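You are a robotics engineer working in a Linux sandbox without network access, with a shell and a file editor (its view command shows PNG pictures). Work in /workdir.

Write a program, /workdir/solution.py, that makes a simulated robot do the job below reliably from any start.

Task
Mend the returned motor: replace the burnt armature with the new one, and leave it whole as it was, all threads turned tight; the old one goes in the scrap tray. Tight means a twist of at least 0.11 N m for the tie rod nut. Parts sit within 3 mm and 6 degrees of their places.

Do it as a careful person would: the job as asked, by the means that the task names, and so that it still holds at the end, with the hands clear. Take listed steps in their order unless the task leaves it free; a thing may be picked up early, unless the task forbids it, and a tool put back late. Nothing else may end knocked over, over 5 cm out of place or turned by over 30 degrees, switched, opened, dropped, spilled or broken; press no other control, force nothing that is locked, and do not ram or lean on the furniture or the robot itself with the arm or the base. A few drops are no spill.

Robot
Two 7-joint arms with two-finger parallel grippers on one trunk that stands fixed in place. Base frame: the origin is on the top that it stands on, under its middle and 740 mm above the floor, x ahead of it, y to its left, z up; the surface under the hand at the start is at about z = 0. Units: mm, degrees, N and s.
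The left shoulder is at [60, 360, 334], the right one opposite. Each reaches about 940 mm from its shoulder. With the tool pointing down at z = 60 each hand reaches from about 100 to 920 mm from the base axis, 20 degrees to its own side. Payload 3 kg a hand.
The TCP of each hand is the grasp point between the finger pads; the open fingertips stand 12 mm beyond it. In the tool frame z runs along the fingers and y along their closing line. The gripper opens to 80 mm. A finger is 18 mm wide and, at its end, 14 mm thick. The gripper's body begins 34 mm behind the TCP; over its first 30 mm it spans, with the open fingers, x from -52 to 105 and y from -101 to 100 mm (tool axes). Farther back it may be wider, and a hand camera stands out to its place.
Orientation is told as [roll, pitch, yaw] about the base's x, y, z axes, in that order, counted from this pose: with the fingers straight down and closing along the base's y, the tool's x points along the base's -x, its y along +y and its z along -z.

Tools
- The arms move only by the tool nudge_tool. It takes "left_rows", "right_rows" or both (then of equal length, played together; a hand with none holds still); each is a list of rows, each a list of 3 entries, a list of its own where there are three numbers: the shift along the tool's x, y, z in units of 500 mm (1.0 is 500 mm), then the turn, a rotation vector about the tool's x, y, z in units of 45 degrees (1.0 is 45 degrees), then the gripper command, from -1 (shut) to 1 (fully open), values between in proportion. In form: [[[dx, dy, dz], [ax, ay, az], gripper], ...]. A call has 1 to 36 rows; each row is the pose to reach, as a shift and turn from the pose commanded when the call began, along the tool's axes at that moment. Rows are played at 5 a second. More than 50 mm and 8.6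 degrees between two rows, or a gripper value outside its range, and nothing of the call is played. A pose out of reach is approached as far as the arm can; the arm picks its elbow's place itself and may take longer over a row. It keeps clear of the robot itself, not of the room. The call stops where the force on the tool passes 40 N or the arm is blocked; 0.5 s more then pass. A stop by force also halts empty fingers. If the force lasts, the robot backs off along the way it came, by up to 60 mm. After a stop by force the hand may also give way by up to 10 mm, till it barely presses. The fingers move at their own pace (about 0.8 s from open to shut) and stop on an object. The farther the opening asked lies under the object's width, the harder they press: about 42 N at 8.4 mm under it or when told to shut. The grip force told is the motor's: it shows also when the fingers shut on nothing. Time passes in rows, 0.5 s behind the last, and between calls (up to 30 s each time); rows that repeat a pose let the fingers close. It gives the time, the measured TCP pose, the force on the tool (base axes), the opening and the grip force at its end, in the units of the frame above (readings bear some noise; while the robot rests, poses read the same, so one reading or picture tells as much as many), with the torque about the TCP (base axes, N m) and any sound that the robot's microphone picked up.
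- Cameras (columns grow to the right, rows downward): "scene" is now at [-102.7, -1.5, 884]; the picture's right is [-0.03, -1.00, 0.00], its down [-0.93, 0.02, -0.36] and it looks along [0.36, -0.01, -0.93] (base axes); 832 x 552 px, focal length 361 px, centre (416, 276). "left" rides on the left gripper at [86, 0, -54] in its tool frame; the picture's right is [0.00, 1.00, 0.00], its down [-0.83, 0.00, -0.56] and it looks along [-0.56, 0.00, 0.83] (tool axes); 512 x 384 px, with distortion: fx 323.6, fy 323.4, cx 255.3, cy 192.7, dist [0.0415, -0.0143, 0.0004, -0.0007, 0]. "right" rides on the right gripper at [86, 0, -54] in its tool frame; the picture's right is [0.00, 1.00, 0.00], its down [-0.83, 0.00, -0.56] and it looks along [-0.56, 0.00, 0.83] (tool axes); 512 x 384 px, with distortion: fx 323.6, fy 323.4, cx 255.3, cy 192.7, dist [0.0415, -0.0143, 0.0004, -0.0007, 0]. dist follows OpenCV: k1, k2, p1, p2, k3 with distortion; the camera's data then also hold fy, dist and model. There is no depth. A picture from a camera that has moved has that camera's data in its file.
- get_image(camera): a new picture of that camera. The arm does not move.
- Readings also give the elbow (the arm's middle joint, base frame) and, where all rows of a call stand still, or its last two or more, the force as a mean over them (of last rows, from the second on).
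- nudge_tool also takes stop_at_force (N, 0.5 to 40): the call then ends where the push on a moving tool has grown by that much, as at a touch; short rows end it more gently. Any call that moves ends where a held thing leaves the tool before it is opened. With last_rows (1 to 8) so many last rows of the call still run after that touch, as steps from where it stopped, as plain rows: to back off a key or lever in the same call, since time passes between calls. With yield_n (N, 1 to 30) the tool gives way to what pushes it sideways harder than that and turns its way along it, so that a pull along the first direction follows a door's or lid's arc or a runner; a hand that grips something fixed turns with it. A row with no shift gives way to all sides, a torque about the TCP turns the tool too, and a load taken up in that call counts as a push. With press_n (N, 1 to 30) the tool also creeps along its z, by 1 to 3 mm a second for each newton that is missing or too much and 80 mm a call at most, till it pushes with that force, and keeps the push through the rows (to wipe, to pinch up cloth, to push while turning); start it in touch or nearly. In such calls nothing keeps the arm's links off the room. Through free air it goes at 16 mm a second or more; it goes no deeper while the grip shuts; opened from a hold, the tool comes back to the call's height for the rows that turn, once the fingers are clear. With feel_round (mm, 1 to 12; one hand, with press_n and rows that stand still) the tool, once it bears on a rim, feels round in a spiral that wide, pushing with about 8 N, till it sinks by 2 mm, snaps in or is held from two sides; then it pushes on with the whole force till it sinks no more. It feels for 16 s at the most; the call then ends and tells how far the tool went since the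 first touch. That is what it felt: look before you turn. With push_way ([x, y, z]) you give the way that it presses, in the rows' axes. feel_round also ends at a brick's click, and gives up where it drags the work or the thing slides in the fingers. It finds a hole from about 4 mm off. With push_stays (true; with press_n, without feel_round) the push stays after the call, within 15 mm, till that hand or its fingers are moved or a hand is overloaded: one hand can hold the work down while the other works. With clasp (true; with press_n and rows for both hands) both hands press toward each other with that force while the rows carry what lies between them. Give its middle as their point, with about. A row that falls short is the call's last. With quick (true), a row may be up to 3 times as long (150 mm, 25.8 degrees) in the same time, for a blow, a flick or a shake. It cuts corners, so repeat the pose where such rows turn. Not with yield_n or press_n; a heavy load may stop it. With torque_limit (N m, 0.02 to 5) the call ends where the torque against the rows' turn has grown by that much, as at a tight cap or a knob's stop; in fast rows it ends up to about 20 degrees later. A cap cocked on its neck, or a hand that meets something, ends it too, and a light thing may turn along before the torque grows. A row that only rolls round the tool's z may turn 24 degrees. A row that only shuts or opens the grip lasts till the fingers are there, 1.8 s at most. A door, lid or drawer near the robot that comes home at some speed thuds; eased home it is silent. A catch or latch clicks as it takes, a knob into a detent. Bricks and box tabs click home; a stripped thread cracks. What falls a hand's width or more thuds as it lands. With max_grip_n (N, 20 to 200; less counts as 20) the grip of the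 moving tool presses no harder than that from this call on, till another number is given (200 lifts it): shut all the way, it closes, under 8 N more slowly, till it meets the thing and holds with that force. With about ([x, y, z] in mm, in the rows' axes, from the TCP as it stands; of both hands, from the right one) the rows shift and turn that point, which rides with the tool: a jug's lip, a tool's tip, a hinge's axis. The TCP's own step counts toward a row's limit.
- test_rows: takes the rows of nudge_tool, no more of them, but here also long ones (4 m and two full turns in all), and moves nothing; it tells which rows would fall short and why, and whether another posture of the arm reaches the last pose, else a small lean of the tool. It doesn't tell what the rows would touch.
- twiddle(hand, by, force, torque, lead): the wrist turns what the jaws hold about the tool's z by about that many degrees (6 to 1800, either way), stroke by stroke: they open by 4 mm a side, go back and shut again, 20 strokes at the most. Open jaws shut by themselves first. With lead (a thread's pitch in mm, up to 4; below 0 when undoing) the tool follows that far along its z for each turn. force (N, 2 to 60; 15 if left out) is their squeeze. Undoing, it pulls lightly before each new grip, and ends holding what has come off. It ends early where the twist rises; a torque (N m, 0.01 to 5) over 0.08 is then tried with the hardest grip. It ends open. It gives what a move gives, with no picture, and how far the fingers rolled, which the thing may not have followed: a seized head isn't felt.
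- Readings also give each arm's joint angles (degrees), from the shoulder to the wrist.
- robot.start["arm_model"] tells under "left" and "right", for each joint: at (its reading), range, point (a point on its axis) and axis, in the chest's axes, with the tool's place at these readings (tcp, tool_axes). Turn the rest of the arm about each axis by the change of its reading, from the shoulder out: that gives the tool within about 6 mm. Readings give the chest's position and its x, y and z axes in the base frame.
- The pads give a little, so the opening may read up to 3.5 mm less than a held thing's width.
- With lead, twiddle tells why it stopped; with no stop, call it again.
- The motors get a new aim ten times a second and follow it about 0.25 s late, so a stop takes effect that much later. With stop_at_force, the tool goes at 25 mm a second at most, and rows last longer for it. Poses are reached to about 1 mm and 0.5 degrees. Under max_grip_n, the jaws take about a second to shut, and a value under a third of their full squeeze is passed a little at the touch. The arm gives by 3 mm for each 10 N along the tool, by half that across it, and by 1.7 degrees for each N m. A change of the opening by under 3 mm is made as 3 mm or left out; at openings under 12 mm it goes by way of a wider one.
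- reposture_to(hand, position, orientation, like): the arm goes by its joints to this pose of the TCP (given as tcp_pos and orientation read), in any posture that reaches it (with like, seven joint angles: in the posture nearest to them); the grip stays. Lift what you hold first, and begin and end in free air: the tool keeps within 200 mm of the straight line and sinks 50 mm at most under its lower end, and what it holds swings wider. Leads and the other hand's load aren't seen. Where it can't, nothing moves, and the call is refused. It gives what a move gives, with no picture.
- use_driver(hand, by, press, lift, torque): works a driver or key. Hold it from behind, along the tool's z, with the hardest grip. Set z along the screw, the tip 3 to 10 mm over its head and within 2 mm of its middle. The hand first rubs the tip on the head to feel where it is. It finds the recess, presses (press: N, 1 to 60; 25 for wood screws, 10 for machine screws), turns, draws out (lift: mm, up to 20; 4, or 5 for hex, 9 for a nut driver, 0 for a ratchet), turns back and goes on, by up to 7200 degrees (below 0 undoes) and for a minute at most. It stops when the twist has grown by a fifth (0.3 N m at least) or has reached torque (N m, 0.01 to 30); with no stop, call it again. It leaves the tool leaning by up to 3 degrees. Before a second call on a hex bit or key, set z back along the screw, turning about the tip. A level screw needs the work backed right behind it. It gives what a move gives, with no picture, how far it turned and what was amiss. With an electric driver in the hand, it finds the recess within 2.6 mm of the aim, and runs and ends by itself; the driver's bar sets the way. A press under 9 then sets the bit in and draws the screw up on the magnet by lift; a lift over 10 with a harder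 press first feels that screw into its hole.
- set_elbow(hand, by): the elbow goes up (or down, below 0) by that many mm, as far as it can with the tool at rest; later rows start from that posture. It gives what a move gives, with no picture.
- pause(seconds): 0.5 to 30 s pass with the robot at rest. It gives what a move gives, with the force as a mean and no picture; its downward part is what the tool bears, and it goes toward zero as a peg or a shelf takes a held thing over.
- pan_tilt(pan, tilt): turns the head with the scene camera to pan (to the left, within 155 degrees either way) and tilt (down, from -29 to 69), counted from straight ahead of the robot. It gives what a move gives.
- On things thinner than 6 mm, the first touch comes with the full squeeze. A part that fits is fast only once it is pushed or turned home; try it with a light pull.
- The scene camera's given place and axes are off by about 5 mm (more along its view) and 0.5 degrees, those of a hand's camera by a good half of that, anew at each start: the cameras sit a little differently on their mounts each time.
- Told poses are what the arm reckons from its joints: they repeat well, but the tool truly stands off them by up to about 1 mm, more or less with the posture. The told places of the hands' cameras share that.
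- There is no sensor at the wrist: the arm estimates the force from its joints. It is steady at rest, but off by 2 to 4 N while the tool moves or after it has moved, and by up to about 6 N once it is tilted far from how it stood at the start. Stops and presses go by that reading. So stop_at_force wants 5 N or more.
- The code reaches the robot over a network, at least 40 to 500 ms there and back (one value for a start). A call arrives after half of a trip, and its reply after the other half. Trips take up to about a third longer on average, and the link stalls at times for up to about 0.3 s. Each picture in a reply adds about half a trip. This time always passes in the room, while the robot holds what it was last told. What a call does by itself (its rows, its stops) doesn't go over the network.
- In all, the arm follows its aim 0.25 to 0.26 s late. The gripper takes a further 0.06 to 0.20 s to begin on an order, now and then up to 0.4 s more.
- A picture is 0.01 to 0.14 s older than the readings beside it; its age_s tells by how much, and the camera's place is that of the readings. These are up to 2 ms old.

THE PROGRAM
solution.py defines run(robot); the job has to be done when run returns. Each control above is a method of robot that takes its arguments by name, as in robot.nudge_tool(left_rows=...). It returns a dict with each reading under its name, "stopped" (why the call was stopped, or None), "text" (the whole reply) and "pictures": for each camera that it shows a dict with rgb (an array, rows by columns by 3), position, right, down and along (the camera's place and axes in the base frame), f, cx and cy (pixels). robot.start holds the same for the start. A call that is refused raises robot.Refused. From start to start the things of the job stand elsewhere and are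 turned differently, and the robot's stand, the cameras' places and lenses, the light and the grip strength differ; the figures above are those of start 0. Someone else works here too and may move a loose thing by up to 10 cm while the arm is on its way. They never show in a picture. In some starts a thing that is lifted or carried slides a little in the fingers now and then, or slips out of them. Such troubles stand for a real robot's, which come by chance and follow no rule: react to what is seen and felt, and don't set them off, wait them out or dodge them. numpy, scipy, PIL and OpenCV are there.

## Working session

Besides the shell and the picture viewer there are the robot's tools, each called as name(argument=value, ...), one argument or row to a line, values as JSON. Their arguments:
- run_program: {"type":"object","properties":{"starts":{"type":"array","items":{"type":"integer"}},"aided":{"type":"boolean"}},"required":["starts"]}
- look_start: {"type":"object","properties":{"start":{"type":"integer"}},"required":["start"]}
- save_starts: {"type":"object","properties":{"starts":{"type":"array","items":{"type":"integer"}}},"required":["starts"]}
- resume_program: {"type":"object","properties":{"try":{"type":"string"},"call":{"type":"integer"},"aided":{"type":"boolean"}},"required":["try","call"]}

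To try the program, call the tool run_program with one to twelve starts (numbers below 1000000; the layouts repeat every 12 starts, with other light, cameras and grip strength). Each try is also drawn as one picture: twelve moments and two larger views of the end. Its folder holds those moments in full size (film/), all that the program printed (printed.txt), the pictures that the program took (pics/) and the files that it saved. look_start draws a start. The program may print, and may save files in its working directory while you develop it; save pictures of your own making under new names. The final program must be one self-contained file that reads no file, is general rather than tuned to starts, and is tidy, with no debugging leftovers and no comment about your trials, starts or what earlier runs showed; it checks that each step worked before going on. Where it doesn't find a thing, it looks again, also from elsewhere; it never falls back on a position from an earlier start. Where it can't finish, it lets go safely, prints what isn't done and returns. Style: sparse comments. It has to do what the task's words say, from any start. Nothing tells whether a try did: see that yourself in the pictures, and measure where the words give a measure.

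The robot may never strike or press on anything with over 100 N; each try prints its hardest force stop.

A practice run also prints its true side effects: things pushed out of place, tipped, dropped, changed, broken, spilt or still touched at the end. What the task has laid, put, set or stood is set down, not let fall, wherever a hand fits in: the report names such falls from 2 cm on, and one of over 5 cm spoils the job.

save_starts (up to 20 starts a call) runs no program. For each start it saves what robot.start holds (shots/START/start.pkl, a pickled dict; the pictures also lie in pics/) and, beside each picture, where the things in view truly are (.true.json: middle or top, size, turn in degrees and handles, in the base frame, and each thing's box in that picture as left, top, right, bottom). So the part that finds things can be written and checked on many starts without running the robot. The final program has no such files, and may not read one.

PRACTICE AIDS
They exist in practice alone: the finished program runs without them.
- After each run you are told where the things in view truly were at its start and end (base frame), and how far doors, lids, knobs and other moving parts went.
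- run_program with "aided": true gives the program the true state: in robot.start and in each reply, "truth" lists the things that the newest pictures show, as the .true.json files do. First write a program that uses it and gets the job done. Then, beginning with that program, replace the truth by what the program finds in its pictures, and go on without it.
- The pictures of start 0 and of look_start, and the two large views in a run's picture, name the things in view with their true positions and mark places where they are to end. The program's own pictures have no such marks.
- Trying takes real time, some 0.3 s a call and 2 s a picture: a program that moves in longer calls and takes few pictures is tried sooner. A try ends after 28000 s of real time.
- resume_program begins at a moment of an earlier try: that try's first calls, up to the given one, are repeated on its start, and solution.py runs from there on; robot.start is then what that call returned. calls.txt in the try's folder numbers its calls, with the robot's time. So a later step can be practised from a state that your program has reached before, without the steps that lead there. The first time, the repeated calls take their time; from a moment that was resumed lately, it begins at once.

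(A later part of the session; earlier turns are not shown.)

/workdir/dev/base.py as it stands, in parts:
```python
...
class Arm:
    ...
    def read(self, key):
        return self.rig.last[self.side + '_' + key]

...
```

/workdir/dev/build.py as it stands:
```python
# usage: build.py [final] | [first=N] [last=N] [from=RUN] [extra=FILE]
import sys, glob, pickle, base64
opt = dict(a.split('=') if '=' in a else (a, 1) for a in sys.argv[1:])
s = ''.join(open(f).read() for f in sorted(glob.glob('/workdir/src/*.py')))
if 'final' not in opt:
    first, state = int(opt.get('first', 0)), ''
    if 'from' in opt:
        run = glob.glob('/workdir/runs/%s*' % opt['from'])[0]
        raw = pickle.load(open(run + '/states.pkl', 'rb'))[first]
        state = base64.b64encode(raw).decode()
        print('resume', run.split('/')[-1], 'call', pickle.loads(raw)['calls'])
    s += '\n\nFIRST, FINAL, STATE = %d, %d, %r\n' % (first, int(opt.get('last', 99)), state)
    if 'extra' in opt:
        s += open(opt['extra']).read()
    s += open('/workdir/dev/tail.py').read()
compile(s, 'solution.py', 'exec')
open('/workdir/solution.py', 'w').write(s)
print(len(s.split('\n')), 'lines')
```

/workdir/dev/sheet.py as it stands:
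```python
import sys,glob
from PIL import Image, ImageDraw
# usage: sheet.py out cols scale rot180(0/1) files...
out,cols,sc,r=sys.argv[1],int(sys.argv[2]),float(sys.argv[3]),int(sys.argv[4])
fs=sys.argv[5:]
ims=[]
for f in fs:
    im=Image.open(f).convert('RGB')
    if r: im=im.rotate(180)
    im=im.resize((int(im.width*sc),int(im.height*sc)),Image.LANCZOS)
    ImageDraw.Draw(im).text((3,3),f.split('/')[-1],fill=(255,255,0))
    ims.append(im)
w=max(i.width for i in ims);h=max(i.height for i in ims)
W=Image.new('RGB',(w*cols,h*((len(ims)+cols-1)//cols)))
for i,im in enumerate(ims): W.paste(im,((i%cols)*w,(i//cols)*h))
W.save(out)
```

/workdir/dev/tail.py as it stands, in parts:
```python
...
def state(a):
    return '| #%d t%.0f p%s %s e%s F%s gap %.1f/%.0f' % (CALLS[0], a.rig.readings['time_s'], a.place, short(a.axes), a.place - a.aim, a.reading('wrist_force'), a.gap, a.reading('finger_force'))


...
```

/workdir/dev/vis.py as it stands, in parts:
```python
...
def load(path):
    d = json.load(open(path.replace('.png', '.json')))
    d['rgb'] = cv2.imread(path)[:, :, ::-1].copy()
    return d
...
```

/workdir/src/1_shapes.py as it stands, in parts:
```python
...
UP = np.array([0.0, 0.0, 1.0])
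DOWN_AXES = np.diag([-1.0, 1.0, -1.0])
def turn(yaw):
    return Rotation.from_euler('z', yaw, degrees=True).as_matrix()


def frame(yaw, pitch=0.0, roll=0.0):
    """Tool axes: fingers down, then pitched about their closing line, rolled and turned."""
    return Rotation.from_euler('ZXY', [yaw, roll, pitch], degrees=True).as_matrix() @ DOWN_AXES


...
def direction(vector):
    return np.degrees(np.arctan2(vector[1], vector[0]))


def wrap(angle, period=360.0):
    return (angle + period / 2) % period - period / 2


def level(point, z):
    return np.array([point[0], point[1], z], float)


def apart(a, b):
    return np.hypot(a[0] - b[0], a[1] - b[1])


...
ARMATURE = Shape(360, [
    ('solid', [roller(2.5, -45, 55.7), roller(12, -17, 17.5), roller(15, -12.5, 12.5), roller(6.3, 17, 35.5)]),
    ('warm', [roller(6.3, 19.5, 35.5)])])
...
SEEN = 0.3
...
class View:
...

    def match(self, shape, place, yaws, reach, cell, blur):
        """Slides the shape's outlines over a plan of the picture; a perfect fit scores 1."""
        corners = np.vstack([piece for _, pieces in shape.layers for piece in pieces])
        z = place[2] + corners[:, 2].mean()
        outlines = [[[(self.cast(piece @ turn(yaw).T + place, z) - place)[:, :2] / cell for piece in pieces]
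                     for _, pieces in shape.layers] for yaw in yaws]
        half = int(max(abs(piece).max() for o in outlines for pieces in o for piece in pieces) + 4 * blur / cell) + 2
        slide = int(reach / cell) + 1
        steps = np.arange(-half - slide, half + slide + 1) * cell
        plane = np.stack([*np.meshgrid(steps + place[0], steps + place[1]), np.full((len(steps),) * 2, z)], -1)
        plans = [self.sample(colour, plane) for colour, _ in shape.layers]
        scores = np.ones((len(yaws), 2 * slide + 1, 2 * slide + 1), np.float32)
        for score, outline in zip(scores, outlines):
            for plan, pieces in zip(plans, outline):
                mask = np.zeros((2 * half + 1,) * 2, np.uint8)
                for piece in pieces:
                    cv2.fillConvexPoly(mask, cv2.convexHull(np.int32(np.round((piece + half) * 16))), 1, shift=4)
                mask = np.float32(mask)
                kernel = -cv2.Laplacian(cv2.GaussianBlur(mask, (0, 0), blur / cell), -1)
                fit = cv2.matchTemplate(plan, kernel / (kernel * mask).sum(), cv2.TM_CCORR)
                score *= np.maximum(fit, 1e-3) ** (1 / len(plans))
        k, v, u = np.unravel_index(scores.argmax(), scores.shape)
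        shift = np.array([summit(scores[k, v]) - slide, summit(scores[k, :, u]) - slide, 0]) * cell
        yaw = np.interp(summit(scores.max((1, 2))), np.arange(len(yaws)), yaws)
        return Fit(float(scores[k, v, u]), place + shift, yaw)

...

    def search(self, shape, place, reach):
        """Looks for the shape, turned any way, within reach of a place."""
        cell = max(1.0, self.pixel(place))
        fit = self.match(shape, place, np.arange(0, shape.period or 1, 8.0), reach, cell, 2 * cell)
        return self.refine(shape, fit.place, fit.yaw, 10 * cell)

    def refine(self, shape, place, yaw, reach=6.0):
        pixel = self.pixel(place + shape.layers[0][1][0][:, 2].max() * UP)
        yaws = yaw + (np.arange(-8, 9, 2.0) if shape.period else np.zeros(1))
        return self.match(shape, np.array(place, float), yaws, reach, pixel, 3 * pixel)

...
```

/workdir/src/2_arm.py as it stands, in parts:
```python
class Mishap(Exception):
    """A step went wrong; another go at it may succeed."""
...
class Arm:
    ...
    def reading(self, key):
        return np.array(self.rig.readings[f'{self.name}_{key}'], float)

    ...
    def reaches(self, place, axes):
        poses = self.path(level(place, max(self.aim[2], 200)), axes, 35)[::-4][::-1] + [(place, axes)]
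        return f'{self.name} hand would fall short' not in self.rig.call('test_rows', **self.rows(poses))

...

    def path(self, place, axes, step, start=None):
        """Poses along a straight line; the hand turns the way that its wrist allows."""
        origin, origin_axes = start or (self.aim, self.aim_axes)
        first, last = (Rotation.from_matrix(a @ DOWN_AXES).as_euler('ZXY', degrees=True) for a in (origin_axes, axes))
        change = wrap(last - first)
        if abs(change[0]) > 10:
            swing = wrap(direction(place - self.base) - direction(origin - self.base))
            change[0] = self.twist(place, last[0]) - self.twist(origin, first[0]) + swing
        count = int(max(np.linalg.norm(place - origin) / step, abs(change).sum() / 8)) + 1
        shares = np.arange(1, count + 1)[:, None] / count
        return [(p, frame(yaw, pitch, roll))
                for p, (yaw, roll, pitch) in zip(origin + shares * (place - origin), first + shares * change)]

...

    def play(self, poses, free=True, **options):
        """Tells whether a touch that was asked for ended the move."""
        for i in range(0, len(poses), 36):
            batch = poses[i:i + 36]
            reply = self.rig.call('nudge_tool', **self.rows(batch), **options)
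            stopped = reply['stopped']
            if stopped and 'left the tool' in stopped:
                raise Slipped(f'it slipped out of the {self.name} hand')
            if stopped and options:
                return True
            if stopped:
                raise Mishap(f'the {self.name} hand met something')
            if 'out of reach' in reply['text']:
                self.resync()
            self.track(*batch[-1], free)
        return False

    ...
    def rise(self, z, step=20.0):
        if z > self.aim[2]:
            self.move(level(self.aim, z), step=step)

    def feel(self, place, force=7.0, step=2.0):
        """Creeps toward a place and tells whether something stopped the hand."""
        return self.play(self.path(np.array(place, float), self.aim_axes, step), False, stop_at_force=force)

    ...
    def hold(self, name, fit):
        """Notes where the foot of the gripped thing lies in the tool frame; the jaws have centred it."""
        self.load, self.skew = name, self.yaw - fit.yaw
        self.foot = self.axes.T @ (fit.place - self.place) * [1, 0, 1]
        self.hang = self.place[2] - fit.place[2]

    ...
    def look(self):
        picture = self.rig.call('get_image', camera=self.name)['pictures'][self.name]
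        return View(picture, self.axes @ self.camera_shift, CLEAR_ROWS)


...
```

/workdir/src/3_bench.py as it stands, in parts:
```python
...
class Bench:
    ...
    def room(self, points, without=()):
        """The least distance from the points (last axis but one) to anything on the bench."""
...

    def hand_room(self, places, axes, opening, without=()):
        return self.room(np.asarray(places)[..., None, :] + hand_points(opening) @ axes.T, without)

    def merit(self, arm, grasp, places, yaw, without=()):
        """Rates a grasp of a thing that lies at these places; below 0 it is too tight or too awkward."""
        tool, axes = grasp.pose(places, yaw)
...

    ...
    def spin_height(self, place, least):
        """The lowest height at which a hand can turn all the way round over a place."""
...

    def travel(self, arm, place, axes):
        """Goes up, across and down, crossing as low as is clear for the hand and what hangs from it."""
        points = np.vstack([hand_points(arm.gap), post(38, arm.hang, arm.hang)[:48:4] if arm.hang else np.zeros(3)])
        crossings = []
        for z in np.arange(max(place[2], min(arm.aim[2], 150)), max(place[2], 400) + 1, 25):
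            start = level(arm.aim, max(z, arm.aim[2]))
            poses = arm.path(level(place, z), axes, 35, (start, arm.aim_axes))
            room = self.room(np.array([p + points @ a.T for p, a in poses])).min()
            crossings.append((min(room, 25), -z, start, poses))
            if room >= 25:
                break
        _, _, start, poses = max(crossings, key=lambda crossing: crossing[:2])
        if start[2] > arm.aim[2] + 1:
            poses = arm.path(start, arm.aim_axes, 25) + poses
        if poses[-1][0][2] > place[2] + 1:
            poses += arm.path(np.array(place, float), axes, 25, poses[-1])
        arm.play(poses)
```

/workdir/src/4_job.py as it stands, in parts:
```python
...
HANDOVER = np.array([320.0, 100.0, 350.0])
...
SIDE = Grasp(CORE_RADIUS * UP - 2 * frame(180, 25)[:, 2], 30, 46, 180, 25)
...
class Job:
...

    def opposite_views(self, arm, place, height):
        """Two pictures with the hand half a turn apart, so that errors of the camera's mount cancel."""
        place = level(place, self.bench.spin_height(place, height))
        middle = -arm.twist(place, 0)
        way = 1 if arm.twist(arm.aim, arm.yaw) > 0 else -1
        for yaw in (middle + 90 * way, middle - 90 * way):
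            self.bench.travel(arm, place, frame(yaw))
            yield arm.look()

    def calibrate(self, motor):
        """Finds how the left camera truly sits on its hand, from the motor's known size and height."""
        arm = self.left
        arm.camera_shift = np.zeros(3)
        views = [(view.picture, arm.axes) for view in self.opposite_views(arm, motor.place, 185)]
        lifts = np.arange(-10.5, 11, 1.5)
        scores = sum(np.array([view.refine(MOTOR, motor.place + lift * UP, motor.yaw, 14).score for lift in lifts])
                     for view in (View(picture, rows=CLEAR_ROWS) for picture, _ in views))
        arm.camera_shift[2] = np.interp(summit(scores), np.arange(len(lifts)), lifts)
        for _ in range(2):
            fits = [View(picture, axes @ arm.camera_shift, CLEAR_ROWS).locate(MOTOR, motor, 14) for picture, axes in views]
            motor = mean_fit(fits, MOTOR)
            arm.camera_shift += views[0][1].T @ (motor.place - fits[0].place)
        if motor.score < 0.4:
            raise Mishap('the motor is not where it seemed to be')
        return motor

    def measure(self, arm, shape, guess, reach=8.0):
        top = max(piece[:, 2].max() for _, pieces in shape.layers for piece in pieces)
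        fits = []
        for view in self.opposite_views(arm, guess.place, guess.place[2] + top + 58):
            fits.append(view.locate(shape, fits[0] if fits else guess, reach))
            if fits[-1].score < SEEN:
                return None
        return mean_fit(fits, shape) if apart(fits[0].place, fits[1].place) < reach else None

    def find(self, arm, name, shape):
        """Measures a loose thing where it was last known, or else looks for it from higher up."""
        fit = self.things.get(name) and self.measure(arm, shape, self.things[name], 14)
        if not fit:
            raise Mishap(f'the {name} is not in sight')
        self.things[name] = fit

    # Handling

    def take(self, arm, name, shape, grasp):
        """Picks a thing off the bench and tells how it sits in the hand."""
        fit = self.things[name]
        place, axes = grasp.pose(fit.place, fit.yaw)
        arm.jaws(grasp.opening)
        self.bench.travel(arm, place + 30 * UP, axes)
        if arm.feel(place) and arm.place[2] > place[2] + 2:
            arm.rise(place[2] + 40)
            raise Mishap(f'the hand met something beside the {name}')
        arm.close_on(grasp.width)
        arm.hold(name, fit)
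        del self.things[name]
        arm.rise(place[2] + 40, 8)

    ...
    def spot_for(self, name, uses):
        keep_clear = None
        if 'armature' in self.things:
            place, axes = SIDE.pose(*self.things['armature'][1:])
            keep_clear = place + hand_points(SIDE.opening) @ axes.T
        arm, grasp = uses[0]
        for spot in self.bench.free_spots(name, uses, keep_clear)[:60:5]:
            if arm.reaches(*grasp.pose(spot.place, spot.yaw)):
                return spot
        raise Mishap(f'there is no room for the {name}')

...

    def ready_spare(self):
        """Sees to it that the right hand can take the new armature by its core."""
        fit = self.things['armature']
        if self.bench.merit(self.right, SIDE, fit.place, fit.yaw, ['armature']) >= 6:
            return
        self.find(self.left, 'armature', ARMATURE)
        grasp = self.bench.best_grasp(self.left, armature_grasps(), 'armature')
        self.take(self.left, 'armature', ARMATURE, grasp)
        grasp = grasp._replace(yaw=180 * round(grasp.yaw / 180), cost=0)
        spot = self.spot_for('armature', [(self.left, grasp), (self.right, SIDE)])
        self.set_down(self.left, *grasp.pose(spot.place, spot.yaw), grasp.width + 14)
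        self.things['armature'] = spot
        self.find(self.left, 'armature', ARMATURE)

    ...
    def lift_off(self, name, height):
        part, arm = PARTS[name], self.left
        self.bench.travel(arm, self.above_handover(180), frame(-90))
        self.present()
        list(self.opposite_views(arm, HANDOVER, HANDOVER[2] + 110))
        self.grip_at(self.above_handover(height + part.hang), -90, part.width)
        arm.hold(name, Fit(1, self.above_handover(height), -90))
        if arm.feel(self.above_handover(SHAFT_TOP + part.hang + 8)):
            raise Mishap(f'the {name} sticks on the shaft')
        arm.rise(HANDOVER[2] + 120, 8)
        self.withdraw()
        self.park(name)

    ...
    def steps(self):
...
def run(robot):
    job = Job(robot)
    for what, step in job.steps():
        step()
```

View /workdir/runs/018_start7/film.png

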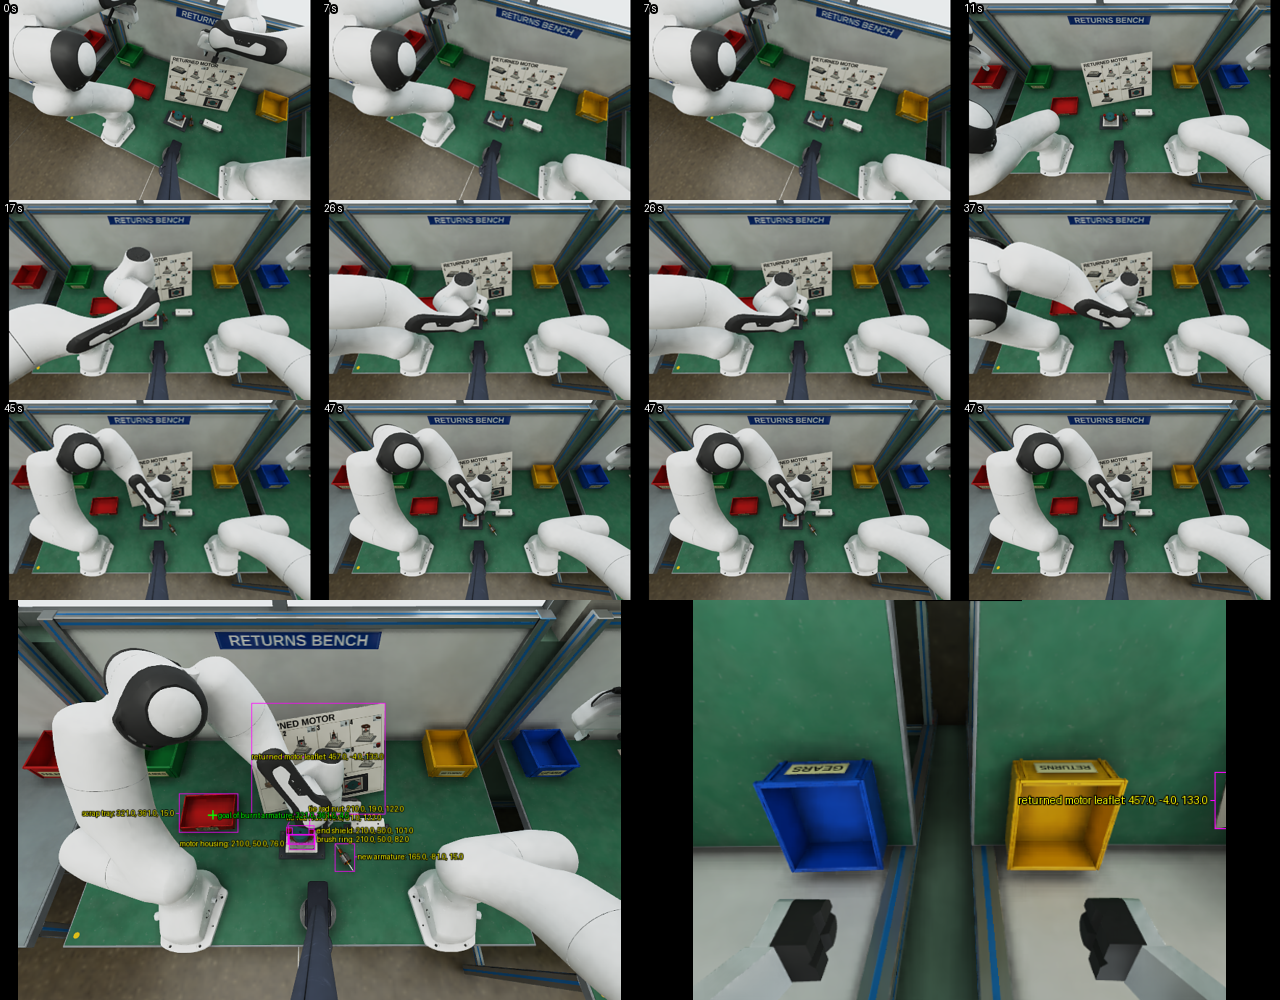

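```bash
cd /workdir; sed -n '/STEP 1/,$p' runs/018_start1/log.txt | cut -c1-200; ls runs/018_start7 runs/018_start7/film; cat runs/018_start7/printed.txt | head
```

```text
 ==== STEP 1 lay the new armature ready after call 14 t 30.2
 > ready_spare()
  > find(L armature ARMATURE)
   > measure(L ARMATURE Fit(0.78 [ 315.4  -256.93    0.  ] 314.7) 14)
    L.look() ->  | #16 t39 p[ 314.8 -257.1  118.1] ypr[157.6   0.   -0.2] e[-0.47 -0.15  0.08] F[ 0.  -0.3  0.9] gap 79.9/0
    locate(ARMATURE Fit(0.78 [ 315.4  -256.93    0.  ] 314.7) 14) -> Fit(0.70 [ 313.24 -253.11    0.  ] 314.2) 
    L.look() ->  | #18 t45 p[ 315.5 -256.4  117.8] ypr[-22.5  -0.1  -0.1] e[ 0.07  0.46 -0.15] F[-0.2 -0.8  0. ] gap 79.9/0
    locate(ARMATURE Fit(0.70 [ 313.24 -253.11    0.  ] 314.2) 14) -> Fit(0.71 [ 313.18 -253.53    0.  ] 314.1) 
   < measure -> Fit(0.70 [ 313.21 -253.32    0.  ] 314.1) 
     odd #19 {'left hand would fall short': "row 7, 8 (row 7: the arm would meet the robot's body; short by 3.0 mm and 67.0 degrees; another posture of the arm reaches the last pose)"}
  L.reaches([ 313.21 -253.32   24.22] ypr[154.1   0.   12. ]) -> False | #19 t45 p[ 315.5 -256.4  117.8] ypr[-22.5  -0.1  -0.1] e[ 0.07  0.46 -0.15] F[-0.2 -0.8  0. ] gap 79.9/0
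     odd #20 {'left hand would fall short': "row 7, 8 (row 7: the arm would meet the robot's body; short by 2.0 mm and 58.0 degrees; another posture of the arm reaches the last pose)"}
  L.reaches([ 313.21 -253.32   23.74] ypr[144.1   0.   12. ]) -> False | #20 t45 p[ 315.5 -256.4  117.8] ypr[-22.5  -0.1  -0.1] e[ 0.07  0.46 -0.15] F[-0.2 -0.8  0. ] gap 79.9/0
     odd #21 {'left hand would fall short': "row 7, 8 (row 7: the arm would meet the robot's body; short by 2.0 mm and 45.0 degrees; another posture of the arm reaches the last pose)"}
  L.reaches([ 313.21 -253.32   19.  ] ypr[134.1  15.    0. ]) -> False | #21 t45 p[ 315.5 -256.4  117.8] ypr[-22.5  -0.1  -0.1] e[ 0.07  0.46 -0.15] F[-0.2 -0.8  0. ] gap 79.9/0
     odd #22 {'left hand would fall short': 'row 7, 8 (row 7: the arm would meet the other arm; short by 3.0 mm and 71.0 degrees; another posture of the arm reaches the last pose)'}
  L.reaches([ 288.14 -227.48   17.5 ] ypr[144.1   0.    0. ]) -> False | #22 t45 p[ 315.5 -256.4  117.8] ypr[-22.5  -0.1  -0.1] e[ 0.07  0.46 -0.15] F[-0.2 -0.8  0. ] gap 79.9/0
     odd #23 {'left hand would fall short': "row 7, 8 (row 7: the arm would meet the robot's body; short by 2.0 mm and 54.0 degrees; another posture of the arm reaches the last pose)"}
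  L.reaches([ 313.21 -253.32   17.5 ] ypr[134.1   0.    0. ]) -> False | #23 t45 p[ 315.5 -256.4  117.8] ypr[-22.5  -0.1  -0.1] e[ 0.07  0.46 -0.15] F[-0.2 -0.8  0. ] gap 79.9/0
     odd #24 {'every row is in reach': ''}
  L.reaches([ 334.8  -275.56   17.5 ] ypr[-25.9   0.    0. ]) -> True | #24 t45 p[ 315.5 -256.4  117.8] ypr[-22.5  -0.1  -0.1] e[ 0.07  0.46 -0.15] F[-0.2 -0.8  0. ] gap 79.9/0
  best_grasp(L [240] armature) -> Grasp([31.   0.  17.5] [12.5 40.5 20.   0.   0.   6.5]) 
  > take(L armature ARMATURE Grasp([31.   0.  17.5] [12.5 40.5 20.   0.   0.   6.5]))
   L.feel([ 334.8  -275.56   17.5 ]) -> False | #27 t53 p[ 334.9 -275.7   17.7] ypr[-25.9  -0.1   0. ] e[ 0.1  -0.14  0.2 ] F[-1.3  0.2  0.1] gap 40.1/0
   L.close_on(12.50) -> None | #28 t55 p[ 334.8 -275.7   17.4] ypr[-25.9  -0.1  -0.1] e[ 0.   -0.14 -0.1 ] F[-1.6 -0.3  0.2] gap 11.9/29
   L.hold(armature Fit(0.70 [ 313.21 -253.32    0.  ] 314.1)) -> None | #28 t55 p[ 334.8 -275.7   17.4] ypr[-25.9  -0.1  -0.1] e[ 0.   -0.14 -0.1 ] F[-1.6 -0.3  0.2] gap 11.9/29
  > spot_for(armature ((L Grasp([31.   0.  17.5] [12.5 40.5  0.   0.   0.   0. ])) (R Grasp([-0.85  0.   16.81] [ 30.  46. 180.  25.   0.   0.]))))
      odd #30 {'every row is in reach': ''}
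   L.reaches([261.   10.   17.5] ypr[180.   0.   0.]) -> True | #30 t57 p[ 334.8 -275.7   57.8] ypr[-25.9  -0.1   0. ] e[-0.   -0.11  0.25] F[-0.7  0.4 -3. ] gap 11.9/29
  < spot_for -> Fit(16.38 [292.  10.   0.] 180.0) 
  > set_down(L [261.   10.   17.5] ypr[180.   0.   0.] 26.50)
      STOP #32 nudge_tool stopped in row 19 (left hand): the force on the tool changed by as much as was asked; the commanded pose now lies on the row's line, as far along as t
   L.feel([261.   10.   15.5]) -> True | #32 t69 p[260.6  10.1  17.3] ypr[180.   -0.2   0. ] e[0. 0. 0.] F[ 0.3 -0.3 -1.4] gap 11.9/29
   L.release(26.50) -> None | #33 t70 p[260.7  10.   17.3] ypr[180.   -0.2   0. ] e[ 0.1 -0.1  0. ] F[ 0.2 -0.3 -0.3] gap 26.9/0
  > find(L armature ARMATURE)
   > measure(L ARMATURE Fit(16.38 [292.  10.   0.] 180.0) 14)
    L.look() ->  | #36 t74 p[292.    9.8  88.5] ypr[168.4   0.3   0.1] e[ 0.05 -0.15  0.34] F[-1.   0.3 -0.5] gap 26.9/0
          truth new armature [289.0, 10.0, 15.0] yaw -90.0 tilt 90
    locate(ARMATURE Fit(16.38 [292.  10.   0.] 180.0) 14) -> Fit(0.61 [296.72   8.83   0.  ] 180.5) 
    L.look() ->  | #38 t80 p[292.4   9.9  88.6] ypr[-11.5  -0.2   0.1] e[ 0.34 -0.07  0.46] F[-0.7  0.2  0.2] gap 26.9/0
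    locate(ARMATURE Fit(0.61 [296.72   8.83   0.  ] 180.5) 14) -> Fit(0.65 [295.38   8.64   0.  ] 180.2) 
   < measure -> Fit(0.61 [296.05   8.74   0.  ] 180.4) 
 ==== END calls 38 t 80.1
runs/018_start7:
calls.txt
film
film.png
log.txt
pics
printed.txt
solution.py
states.pkl

runs/018_start7/film:
00_0s.png
01_7s.png
02_7s.png
03_11s.png
04_17s.png
05_26s.png
06_26s.png
07_37s.png
08_45s.png
09_47s.png
10_47s.png
11_47s.png
CRASH   ~~~~~~~~~~~~^^^^^^^^^^^^^
  File "solution.py", line 970, in g
    r = f(self, *a, **k)
  File "solution.py", line 378, in close_on
    raise Mishap(f'the {self.name} hand closed to {self.gap:.0f} mm on a thing of {width:.0f} mm')
<run_path>.Mishap: the left hand closed to 0 mm on a thing of 5 mm
```

```bash
cd /workdir; cat dev/kin.py | head -60; python - <<'EOF'
import pickle
s=pickle.load(open('/workdir/shots/7/start.pkl','rb'))
print(s['left_joint angles'] if 'left_joint angles' in s else s.keys())
print([j['range'] for j in s['arm_model']['left']['joints']] if 'joints' in s['arm_model']['left'] else s['arm_model']['left'])
for i in range(12):
    s=pickle.load(open('/workdir/shots/%d/start.pkl'%i,'rb')); print(i,s['left_joint angles'],s['left_tcp_pos'],s['right_joint angles'],s['right_tcp_pos'])
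EOF
python dev/sheet.py /tmp/s.png 2 0.75 0 runs/018_start7/film/0[3478]*.png
```

```text
import numpy as np, pickle
from scipy.spatial.transform import Rotation as Rot
class Kin:
    def __init__(s, start, side):
        m = start['arm_model'][side]; c = np.array(start['chest position'])
        s.at = np.radians(m['at']); s.lim = np.radians(m['range'])
        s.pt = np.array(m['point']) + c; s.ax = np.array(m['axis']); s.ax /= np.linalg.norm(s.ax, axis=1)[:, None]
        s.tcp = np.array(m['tcp']) + c; s.R = np.array(m['tool_axes']).T
    def fk(s, q):
        R, t = np.eye(3), np.zeros(3); P, A = [], []
        for i in range(7):
            P.append(R @ s.pt[i] + t); A.append(R @ s.ax[i])
            x, y, z = s.ax[i]; K = np.array([[0, -z, y], [z, 0, -x], [-y, x, 0]]); d = q[i] - s.at[i]
            Q = np.eye(3) + np.sin(d) * K + (1 - np.cos(d)) * K @ K
            t = t + R @ (s.pt[i] - Q @ s.pt[i]); R = R @ Q
        return R @ s.tcp + t, R @ s.R, np.array(P), np.array(A)
    def ik(s, p, R, q, it=60):
        q = np.array(q, float); mid = s.lim.mean(1); half = (s.lim[:, 1] - s.lim[:, 0]) / 2
        for k in range(it):
            x, S, P, A = s.fk(q)
            e = np.r_[(p - x) / 300, Rot.from_matrix(R @ S.T).as_rotvec()]
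            J = np.vstack([np.cross(A, x - P).T / 300, A.T])
            Ji = J.T @ np.linalg.inv(J @ J.T + 1e-3 * np.eye(6))
            u = (q - mid) / half
            d = Ji @ e + (np.eye(7) - Ji @ J) @ (-0.15 * u ** 5 - 0.02 * u) * (k < it - 10)
            d *= min(1, 0.3 / (np.abs(d).max() + 1e-9))
            q = np.clip(q + d, s.lim[:, 0], s.lim[:, 1])
        return q, np.linalg.norm(e) * 300
    def margin(s, q): return np.degrees(np.minimum(q - s.lim[:, 0], s.lim[:, 1] - q))
[-17.8, -26.6, -1.1, 137.1, -0.5, 69.6, -18.6]
{'at': [-17.85, -26.65, -1.08, 137.05, -0.48, 69.61, -18.65], 'range': [[-164.0, 164.0], [-99.0, 99.0], [-164.0, 164.0], [6.0, 174.0], [-164.0, 164.0], [-33.0, 179.0], [-209.0, 119.0]], 'point': [[60.0, 360.0, 0.0], [60.0, 360.0, 0.0], [-74.9, 316.6, 282.5], [-5.2, 340.6, 319.5], [362.8, 465.5, 262.9], [362.8, 465.5, 262.9], [446.2, 493.6, 155.9]], 'axis': [[0.0, 0.0, -1.0], [-0.3065, 0.9519, 0.0], [0.4269, 0.1375, -0.8938], [-0.3225, 0.9465, -0.0084], [-0.8881, -0.2995, 0.3487], [-0.3197, 0.9475, -0.0006], [0.0001, 0.0007, 1.0]], 'slides': [False, False, False, False, False, False, False], 'tcp': [446.2, 493.5, 55.9], 'tool_axes': [[-1.0, 0.0001, 0.0001], [0.0001, 1.0, -0.0007], [-0.0001, -0.0007, -1.0]]}
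0 [1.4, -11.8, 0.4, 129.2, 0.1, 62.6, 1.8] [542.8, 344.7, 349.8] [23.5, 3.7, 4.6, 120.0, -0.3, 56.4, 28.2] [550.6, -99.0, 292.5]
1 [38.3, 6.2, 4.7, 113.1, -0.5, 60.7, 43.4] [484.4, -35.1, 316.8] [-4.8, -32.4, 1.7, 156.1, 1.0, 56.4, -3.9] [412.8, -379.1, 293.5]
2 [36.1, 3.3, 4.0, 119.8, -0.3, 56.9, 40.3] [485.2, 2.8, 296.8] [-6.4, -55.2, -1.8, 155.3, -1.6, 80.0, -7.2] [324.8, -401.1, 389.0]
3 [36.5, 20.1, 6.1, 87.6, -2.2, 72.3, 42.8] [557.3, -81.1, 357.4] [-17.6, -44.3, -1.9, 151.0, -1.4, 73.2, -18.6] [359.1, -468.4, 379.1]
4 [37.2, 1.8, 4.5, 108.9, -0.2, 69.3, 41.8] [485.0, -17.7, 382.1] [-17.3, -17.6, 0.6, 136.9, 0.2, 60.7, -16.9] [487.3, -488.4, 337.4]
5 [43.3, 7.4, 2.3, 102.2, -0.3, 70.5, 45.7] [480.2, -67.3, 378.5] [-15.2, -41.4, -1.8, 149.5, -1.2, 71.8, -16.2] [376.9, -458.8, 377.3]
6 [32.8, -1.0, 6.9, 112.3, 0.1, 68.8, 39.6] [484.9, 6.7, 382.1] [-7.3, -44.3, -1.5, 154.6, -1.1, 69.7, -7.8] [371.2, -409.0, 355.0]
7 [-17.8, -26.6, -1.1, 137.1, -0.5, 69.6, -18.6] [446.1, 493.4, 389.8] [34.1, 0.2, 5.3, 117.3, 0.0, 62.5, 39.4] [485.2, -10.6, 338.6]
8 [35.5, 2.3, 5.4, 114.8, -0.2, 62.9, 41.1] [485.5, -7.9, 338.3] [-14.6, -23.8, -1.6, 134.4, -0.9, 69.6, -15.8] [466.5, -479.5, 391.6]
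9 [39.3, 4.4, 4.3, 105.2, -0.4, 70.7, 43.7] [483.1, -41.4, 385.0] [-20.4, -23.2, 0.2, 143.8, 0.1, 59.4, -20.2] [446.6, -502.2, 325.6]
10 [37.9, 3.8, 4.4, 112.0, -0.3, 64.3, 42.4] [484.4, -24.4, 344.1] [4.7, -62.2, -17.6, 165.1, -15.9, 76.5, 0.1] [299.6, -426.3, 331.3]
11 [19.6, 0.9, 6.1, 123.5, -0.1, 55.7, 25.9] [545.1, 126.3, 293.1] [4.7, -3.8, 4.5, 117.3, 0.3, 66.5, 9.1] [587.5, -273.6, 370.5]
```

View /tmp/s.png

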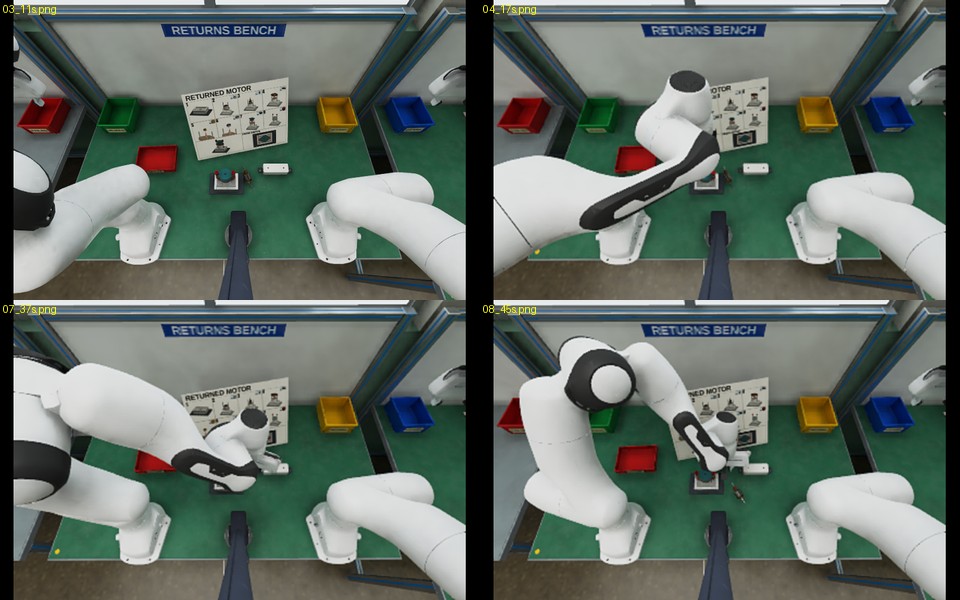

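```bash
cd /workdir; python - <<'EOF'
p='/workdir/src/2_arm.py'; s=open(p).read()
old=s[s.index("    def path(self"):s.index("    def play(self")]
new='''    def path(self, place, axes, step, start=None, arc=False):
        """Poses along a line, or an arc round the arm's base; the hand turns the way that its wrist allows."""
        origin, origin_axes = start or (self.aim, self.aim_axes)
        first, last = (Rotation.from_matrix(a @ DOWN_AXES).as_euler('ZXY', degrees=True) for a in (origin_axes, axes))
        change = wrap(last - first)
        swing = wrap(direction(place - self.base) - direction(origin - self.base))
        if abs(change[0]) > 10:
            change[0] = self.twist(place, last[0]) - self.twist(origin, first[0]) + swing
        swing *= arc
        way = turn(-swing) @ (place - self.base) + self.base - origin
        length = np.hypot(np.linalg.norm(way), np.radians(swing) * max(apart(p, self.base) for p in (origin, place)))
        count = int(max(length / step, abs(change).sum() / 8)) + 1
        return [(self.base + turn(share * swing) @ (origin + share * way - self.base),
                 frame(*(first + share * change)[[0, 2, 1]])) for share in np.arange(1, count + 1) / count]

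    def rows(self, poses):
        back, rows, spin = self.aim_axes.T, [], np.zeros(3)
        for place, axes in poses:
            last, spin = spin, Rotation.from_matrix(back @ axes).as_rotvec(degrees=True)
            if np.linalg.norm(spin - last) > 180:
                spin *= 1 - 360 / np.linalg.norm(spin)
            rows.append([(back @ (place - self.aim) / 500).tolist(), (spin / 45).tolist(), self.grip])
        return {f'{self.name}_rows': rows}

'''
s=s.replace(old,new)
s=s.replace("poses = self.path(level(place, max(self.aim[2], 200)), axes, 35)[::-4][::-1] + [(place, axes)]","poses = self.path(level(place, max(self.aim[2], 200)), axes, 35, arc=True)[::-3][::-1] + [(place, axes)]")
open(p,'w').write(s)
p='/workdir/src/3_bench.py'; s=open(p).read()
s=s.replace("35, (start, arm.aim_axes))","35, (start, arm.aim_axes), arc=True)")
open(p,'w').write(s)

p='/workdir/src/1_shapes.py'; s=open(p).read()
s=s.replace("def match(self, shape, place, yaws, reach, cell, blur):","def match(self, shape, place, yaws, reach, cell, blur, possible=None):")
s=s.replace('''        k, v, u = np.unravel_index''','''        if possible:
            scores *= possible(plane[half:-half, half:-half])
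        k, v, u = np.unravel_index''')
s=s.replace("def search(self, shape, place, reach):","def search(self, shape, place, reach, possible=None):")
s=s.replace("reach, cell, 2 * cell)\n        return self.refine(shape, fit.place, fit.yaw, 10 * cell)","reach, cell, 2 * cell, possible)\n        return self.refine(shape, fit.place, fit.yaw, 6 * cell)")
open(p,'w').write(s)

p='/workdir/src/4_job.py'; s=open(p).read()
old=s[s.index("    def opposite_views("):s.index("    def calibrate(")]
new='''    def opposite_views(self, arm, place, top):
        """Two pictures with the hand half a turn apart, so that errors of the camera's mount cancel."""
        place = level(place, self.bench.spin_height(place, top + 56))
        pitch = max(0.0, 27 - np.degrees(np.arctan2(86, place[2] + 54 - top)))
        middle = -arm.twist(place, 0)
        way = 1 if arm.twist(arm.aim, arm.yaw) > 0 else -1
        for yaw in (middle + 90 * way, middle - 90 * way):
            self.bench.travel(arm, place, frame(yaw, pitch))
            yield arm.look()

'''
s=s.replace(old,new)
s=s.replace("self.opposite_views(arm, motor.place, 185)","self.opposite_views(arm, motor.place, 129)")
s=s.replace("guess.place[2] + top + 58)","guess.place[2] + top)")
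s=s.replace("HANDOVER, HANDOVER[2] + 110)","HANDOVER, HANDOVER[2] + 56)")
old=s[s.index("    def find("):s.index("    # Handling")]
new='''    def sightings(self, arm, name, shape):
        """Where a loose thing may be: at its last place, then seen near that, then anywhere on the bench."""
        last = self.things[name]
        yield last
        others = [np.array([x, y, 0.0]) for x in (170, 330) for y in (-300, -100, 100, 300)]
        for place, twist in [(last.place, 0), (last.place, 90)] + [(p, 0) for p in sorted(others, key=lambda p: apart(p, last.place))]:
            over = level(np.clip(place, (170, -400, 0), (420, 400, 0)), 290)
            axes = frame(twist - arm.twist(over, 0), 30)
            if arm.reaches(over, axes):
                self.bench.travel(arm, over, axes)
                fit = arm.look().search(shape, place, 160, lambda places: self.bench.vacant(places, name))
                if fit.score > SEEN:
                    yield fit

    def find(self, arm, name, shape):
        for guess in self.sightings(arm, name, shape):
            fit = self.measure(arm, shape, guess, 14)
            if fit:
                self.things[name] = fit
                return
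        raise Mishap(f'the {name} is not in sight')

'''
s=s.replace(old,new)
s=s.replace('''        self.bench.travel(arm, place + 30 * UP, axes)
        if arm.feel(place) and''','''        self.bench.travel(arm, place + 45 * UP, axes)
        check = arm.look().refine(shape, fit.place, fit.yaw, 12)
        if check.score < SEEN or apart(check.place, fit.place) > 7:
            raise Mishap(f'the {name} has moved')
        if arm.feel(place) and''')
s=s.replace('''        del self.things[name]
''','')
s=s.replace("        if 'armature' in self.things:\n            place","        if name != 'armature' and 'armature' in self.things:\n            place")
s=s.replace('''    for what, step in job.steps():
        step()
''','''    for what, step in job.steps():
        for attempt in range(3):
            try:
                step()
                break
            except Mishap as mishap:
                print(f'Trouble at "{what}": {mishap}')
                if attempt == 2 or job.left.load or job.right.load:
                    raise
''')
s=s.replace('''        arm.hold(name, fit)
        arm.rise(place[2] + 40, 8)''','''        arm.hold(name, self.things.pop(name))
        arm.rise(place[2] + 40, 8)''')
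s=s.replace('''        if self.bench.merit(self.right, SIDE, fit.place, fit.yaw, ['armature']) >= 6:
            return
        self.find(self.left, 'armature', ARMATURE)
''','''        if self.spare_is_ready():
            return
        self.find(self.left, 'armature', ARMATURE)
        if self.spare_is_ready():
            return
''').replace('''        fit = self.things['armature']
        if self.spare_is''','''        if self.spare_is''').replace('''    def ready_spare(self):''','''    def spare_is_ready(self):
        return self.bench.merit(self.right, SIDE, *self.things['armature'][1:], ['armature']) >= 6

    def ready_spare(self):''')
open(p,'w').write(s)
p='/workdir/src/3_bench.py'; s=open(p).read()
s=s.replace('''    def hand_room(self''','''    def vacant(self, places, name):
        return self.room(places[..., None, :] * [1, 1, 0] + 8 * UP, [name]) > 0

    def hand_room(self''')
open(p,'w').write(s)
p='/workdir/dev/tail.py'; s=open(p).read()
s=s.replace("gap %.1f/%.0f' % (","gap %.1f/%.0f j%s' % (").replace("a.reading('finger_force'))","a.reading('finger_force'), a.reading('joint angles')[[2, 4, 6]].astype(int))")
open(p,'w').write(s)
EOF
python dev/build.py last=5
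```

```text
1113 lines
```

run_program(
  starts=[1,7],
  aided=true,
)

```text
start 1: the program ran to its end; ended at 290 s after 51 calls; force stops 0; side effects: none; picture: runs/019_start1/film.png
truly, at the start (base frame, mm): motor housing middle [210.0, -150.0, 76.0], turned -90.0 degrees; new armature middle [317.0, -256.0, 15.0], turned 134.0 degrees; brush ring middle [210.0, -150.0, 82.0], turned -90.0 degrees; end shield middle [210.0, -150.0, 101.0], turned -90.0 degrees; tie rod nut middle [210.0, -119.0, 122.0], turned -90.0 degrees; tie rod nut middle [210.0, -181.0, 122.0], turned -90.0 degrees; scrap tray top [251.0, 192.0, 4.0], turned -104.0 degrees; returned motor leaflet middle [504.0, -189.0, 133.0], turned -86.0 degrees; parts bin middle [545.0, -670.0, 35.0], turned -90.0 degrees; scrap tray middle [251.0, 192.0, 15.0], turned -104.0 degrees
truly, at the end (base frame, mm): 
Trouble at "take off the first nut": it slipped out of the left hand
CRASH _axes, step), False, stop_at_force=force)
           ~~~~~~~~~^^^^^^^^^^^^^^^^^^^^^^^^^^^^^^^^^^^^^^^^^^^^^^^^^^^^^^^^^^^^^^^^^^^^^^^^^^^^^^^^^^^^
  File "solution.py", line 346, in play
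    raise Slipped(f'it slipped out of the {self.name} hand')
<run_path>.Slipped: it slipped out of the left hand

start 7: the program ran to its end; ended at 270 s after 57 calls; force stops 0; side effects: rm nut is still touched; picture: runs/019_start7/film.png
truly, at the start (base frame, mm): motor housing middle [210.0, 50.0, 76.0], turned -90.0 degrees; new armature middle [236.0, -38.0, 15.0], turned -162.0 degrees; brush ring middle [210.0, 50.0, 82.0], turned -90.0 degrees; end shield middle [210.0, 50.0, 101.0], turned -90.0 degrees; tie rod nut middle [210.0, 81.0, 122.0], turned -90.0 degrees; tie rod nut middle [210.0, 19.0, 122.0], turned -90.0 degrees; scrap tray top [321.0, 361.0, 4.0], turned -87.0 degrees; returned motor leaflet middle [457.0, -4.0, 133.0], turned -78.0 degrees; parts bin middle [545.0, 570.0, 35.0], turned -90.0 degrees; scrap tray middle [321.0, 361.0, 15.0], turned -87.0 degrees
truly, at the end (base frame, mm): motor housing middle [210.0, 51.0, 76.0], turned -90.0 degrees; new armature middle [307.0, -282.0, 15.0], turned 92.0 degrees; brush ring middle [210.0, 51.0, 82.0], turned -90.0 degrees; rear bearing middle [210.0, 51.0, 106.0], turned -90.0 degrees; end shield middle [210.0, 50.0, 102.0], turned -90.0 degrees; tie rod nut middle [210.0, 82.0, 157.0], turned 84.0 degrees; tie rod nut middle [210.0, 20.0, 122.0], turned -90.0 degrees; burnt armature middle [210.0, 50.0, 64.0], turned -90.0 degrees; scrap tray top [321.0, 361.0, 4.0], turned -87.0 degrees; returned motor leaflet middle [457.0, -4.0, 133.0], turned -78.0 degrees; scrap tray middle [321.0, 361.0, 15.0], turned -87.0 degrees
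Trouble at "take off the first nut": there is no room for the first nut
CRASH "solution.py", line 715, in park
    spot = self.spot_for(name, [(self.left, grasp)])
  File "solution.py", line 1008, in g
    r = f(self, *a, **k)
  File "solution.py", line 710, in spot_for
    raise Mishap(f'there is no room for the {name}')
<run_path>.Mishap: there is no room for the first nut
```

```bash
cd /workdir; sed -n '/STEP 2/,/CRASH/p' runs/019_start1/log.txt | cut -c1-220; sed -n '/STEP 1/,/CRASH/p' runs/019_start7/log.txt | grep -v "locate\|> \|< " | cut -c1-200 | head -70
```

```text
 ==== STEP 2 take off the first nut after call 35 t 91.5
 > unscrew(first nut)
  L.settle([ 210.42 -120.21  146.  ] ypr[-117.6    0.    -0. ] [0. 0. 0.]) -> None | #39 t100 p[ 210.4 -120.1  145.4] ypr[-117.5    0.2   -0.1] e[-0.35 -0.04 -0.44] F[ 0.2 -0.2  1.2] gap 26.2/0 j[  9  -3 -42]
  L.feel([ 210.75 -120.06  130.  ]) -> False | #40 t103 p[ 210.3 -120.2  129.5] ypr[-117.5    0.2   -0.1] e[-0.45 -0.14 -0.5 ] F[ 0.5 -0.1  0.5] gap 26.2/0 j[  9  -4 -41]
     odd #41 {'fingers rolled': -870.0, 'strokes': 6}
  L.twiddle(by=-1440 force=25 torque=0.40 lead=-0.70) ->  | #41 t165 p[ 210.  -119.1  130.5] ypr[32.1 -0.4  0.2] e[0. 0. 0.] F[-0.3  0.   0.1] gap 24.1/0 j[  9  -4 108]
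     odd #42 {'fingers rolled': -890.0, 'strokes': 6}
  L.twiddle(by=-1440 force=25 torque=0.40 lead=-0.70) ->  | #42 t237 p[ 210.3 -118.9  131.8] ypr[22.1 -0.2  0.5] e[0. 0. 0.] F[-0.1 -1.1  0.2] gap 24.1/0 j[16 -7 99]
     STOP #43 twiddle it has come off its thread and is still held
     odd #43 {'fingers rolled': -540.0, 'strokes': 4}
  L.twiddle(by=-1440 force=25 torque=0.40 lead=-0.70) -> it has come off its thread and is still held | #43 t280 p[ 211.1 -119.3  137. ] ypr[22.2  0.2  0.2] e[0. 0. 0.] F[-0.5  0.3 -0.3] gap 14.3/22 j[17 -6 99]
  L.close_on(14.50) -> None | #44 t281 p[ 211.1 -119.3  136.9] ypr[22.2  0.2  0.2] e[ 0.   0.  -0.1] F[-0.9  0.3 -0.4] gap 14.3/22 j[17 -6 99]
  L.hold(first nut Fit(1.00 [ 211.1 -119.3  121.9] 0.0)) -> None | #44 t281 p[ 211.1 -119.3  136.9] ypr[22.2  0.2  0.2] e[ 0.   0.  -0.1] F[-0.9  0.3 -0.4] gap 14.3/22 j[17 -6 99]
  > park(first nut)
   > spot_for(first nut ((L Grasp([ 0.  0. 15.] [14.5 30.5  0.   0.   0.   0. ]))))
       odd #46 {'every row is in reach': ''}
    L.reaches([196. -14.  15.] ypr[-60.   0.   0.]) -> True | #46 t283 p[ 211.  -118.7  164.9] ypr[22.2  0.2  0.2] e[-0.06  0.38 -0.07] F[ 0.   1.1 -0.5] gap 14.3/22 j[18 -4 97]
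   < spot_for -> Fit(17.24 [196. -14.   0.] 300.0) 
   > set_down(L [196. -14.  15.] ypr[-60.   0.   0.] 30.50)
       STOP #48 nudge_tool stopped in row 3 (left hand): the held thing left the tool; the commanded pose is now the measured one
    !! L.feel([196. -14.  13.]) it slipped out of the left hand | #48 t289 p[195.8 -14.3  44.5] ypr[-59.7   0.1   0.1] e[0. 0. 0.] F[0.5 1.1 2.3] gap 0.0/21 j[ 10 -16  22]
    !! set_down(L [196. -14.  15.] ypr[-60.   0.   0.] 30.50) it slipped out of the left hand 
   !! park(first nut) it slipped out of the left hand 
  !! unscrew(first nut) it slipped out of the left hand 
 ==== CRASH Traceback (most recent call last):
 ==== STEP 1 lay the new armature ready after call 13 t 26.9
     odd #18 {'every row is in reach': ''}
      odd #25 {'every row is in reach': ''}
          truth new armature [307.0, -282.0, 15.0] yaw 92.0 tilt 90
 ==== STEP 2 take off the first nut after call 33 t 73.5
     odd #38 {'fingers rolled': -910.0, 'strokes': 6}
     odd #39 {'fingers rolled': -900.0, 'strokes': 6}
     STOP #40 twiddle it has come off its thread and is still held
     odd #40 {'fingers rolled': -540.0, 'strokes': 4}
       odd #43 {'left hand would fall short': 'row 2, 3, 4, 5, 6, 7, 8, 9 (row 2: joint 7 at its end (1 is at the shoulder); short by 11.0 mm and 15.0 degrees; another posture of the arm reaches the l
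       odd #44 {'left hand would fall short': "row 2, 3, 4, 5, 6, 7, 8, 9 (row 2: the arm would meet the robot's body; short by 8.0 mm and 8.0 degrees; another posture of the arm reaches the last pose
       odd #45 {'left hand would fall short': "row 2, 3, 4, 5, 6, 7, 8, 9, 11 (row 2: the arm would meet the robot's body; short by 8.0 mm and 9.0 degrees; another posture of the arm reaches the last 
       odd #46 {'left hand would fall short': "row 2, 3, 4, 5, 6 (row 2: the arm would meet the robot's body; short by 21.0 mm and 9.0 degrees; another posture of the arm reaches the last pose)"}
       odd #47 {'left hand would fall short': 'row 2, 3, 4, 5, 6, 7, 8, 9, 13 (row 2: joint 7 at its end (1 is at the shoulder); short by 13.0 mm and 16.0 degrees; another posture of the arm reaches t
       odd #48 {'left hand would fall short': 'row 2, 3, 4, 5, 6, 7, 8, 9 (row 2: joint 7 at its end (1 is at the shoulder); short by 13.0 mm and 16.0 degrees; another posture of the arm reaches the l
       odd #49 {'left hand would fall short': 'row 2, 3, 4, 5, 6, 7, 8, 9, 10, 11, 12, 13 (row 2: joint 7 at its end (1 is at the shoulder); short by 12.0 mm and 16.0 degrees; another posture of the a
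       odd #50 {'left hand would fall short': "row 2, 3, 4, 5, 6 (row 2: the arm would meet the robot's body; short by 26.0 mm and 10.0 degrees; another posture of the arm reaches the last pose)"}
       odd #51 {'left hand would fall short': 'row 2, 3, 4, 5, 6, 7, 8, 9 (row 2: joint 7 at its end (1 is at the shoulder); short by 13.0 mm and 16.0 degrees; another posture of the arm reaches the l
       odd #52 {'left hand would fall short': 'row 2, 3, 4, 5, 6, 7, 8, 9, 10, 11, 12, 13 (row 2: joint 7 at its end (1 is at the shoulder); short by 11.0 mm and 15.0 degrees; another posture of the a
       odd #53 {'left hand would fall short': "row 1, 2, 3, 4 (row 1: the arm would meet the robot's body; short by 14.0 mm and 5.0 degrees; another posture of the arm reaches the last pose)"}
       odd #54 {'left hand would fall short': 'row 2, 3, 4, 5, 6, 7, 8, 9 (row 2: joint 7 at its end (1 is at the shoulder); short by 11.0 mm and 15.0 degrees; another posture of the arm reaches the l
    !! spot_for(first nut ((L Grasp([ 0.  0. 15.] [14.5 30.5  0.   0.   0.   0. ])))) there is no room for the first nut 
   !! park(first nut) there is no room for the first nut 
  !! unscrew(first nut) there is no room for the first nut 
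 ==== CRASH Traceback (most recent call last):
```

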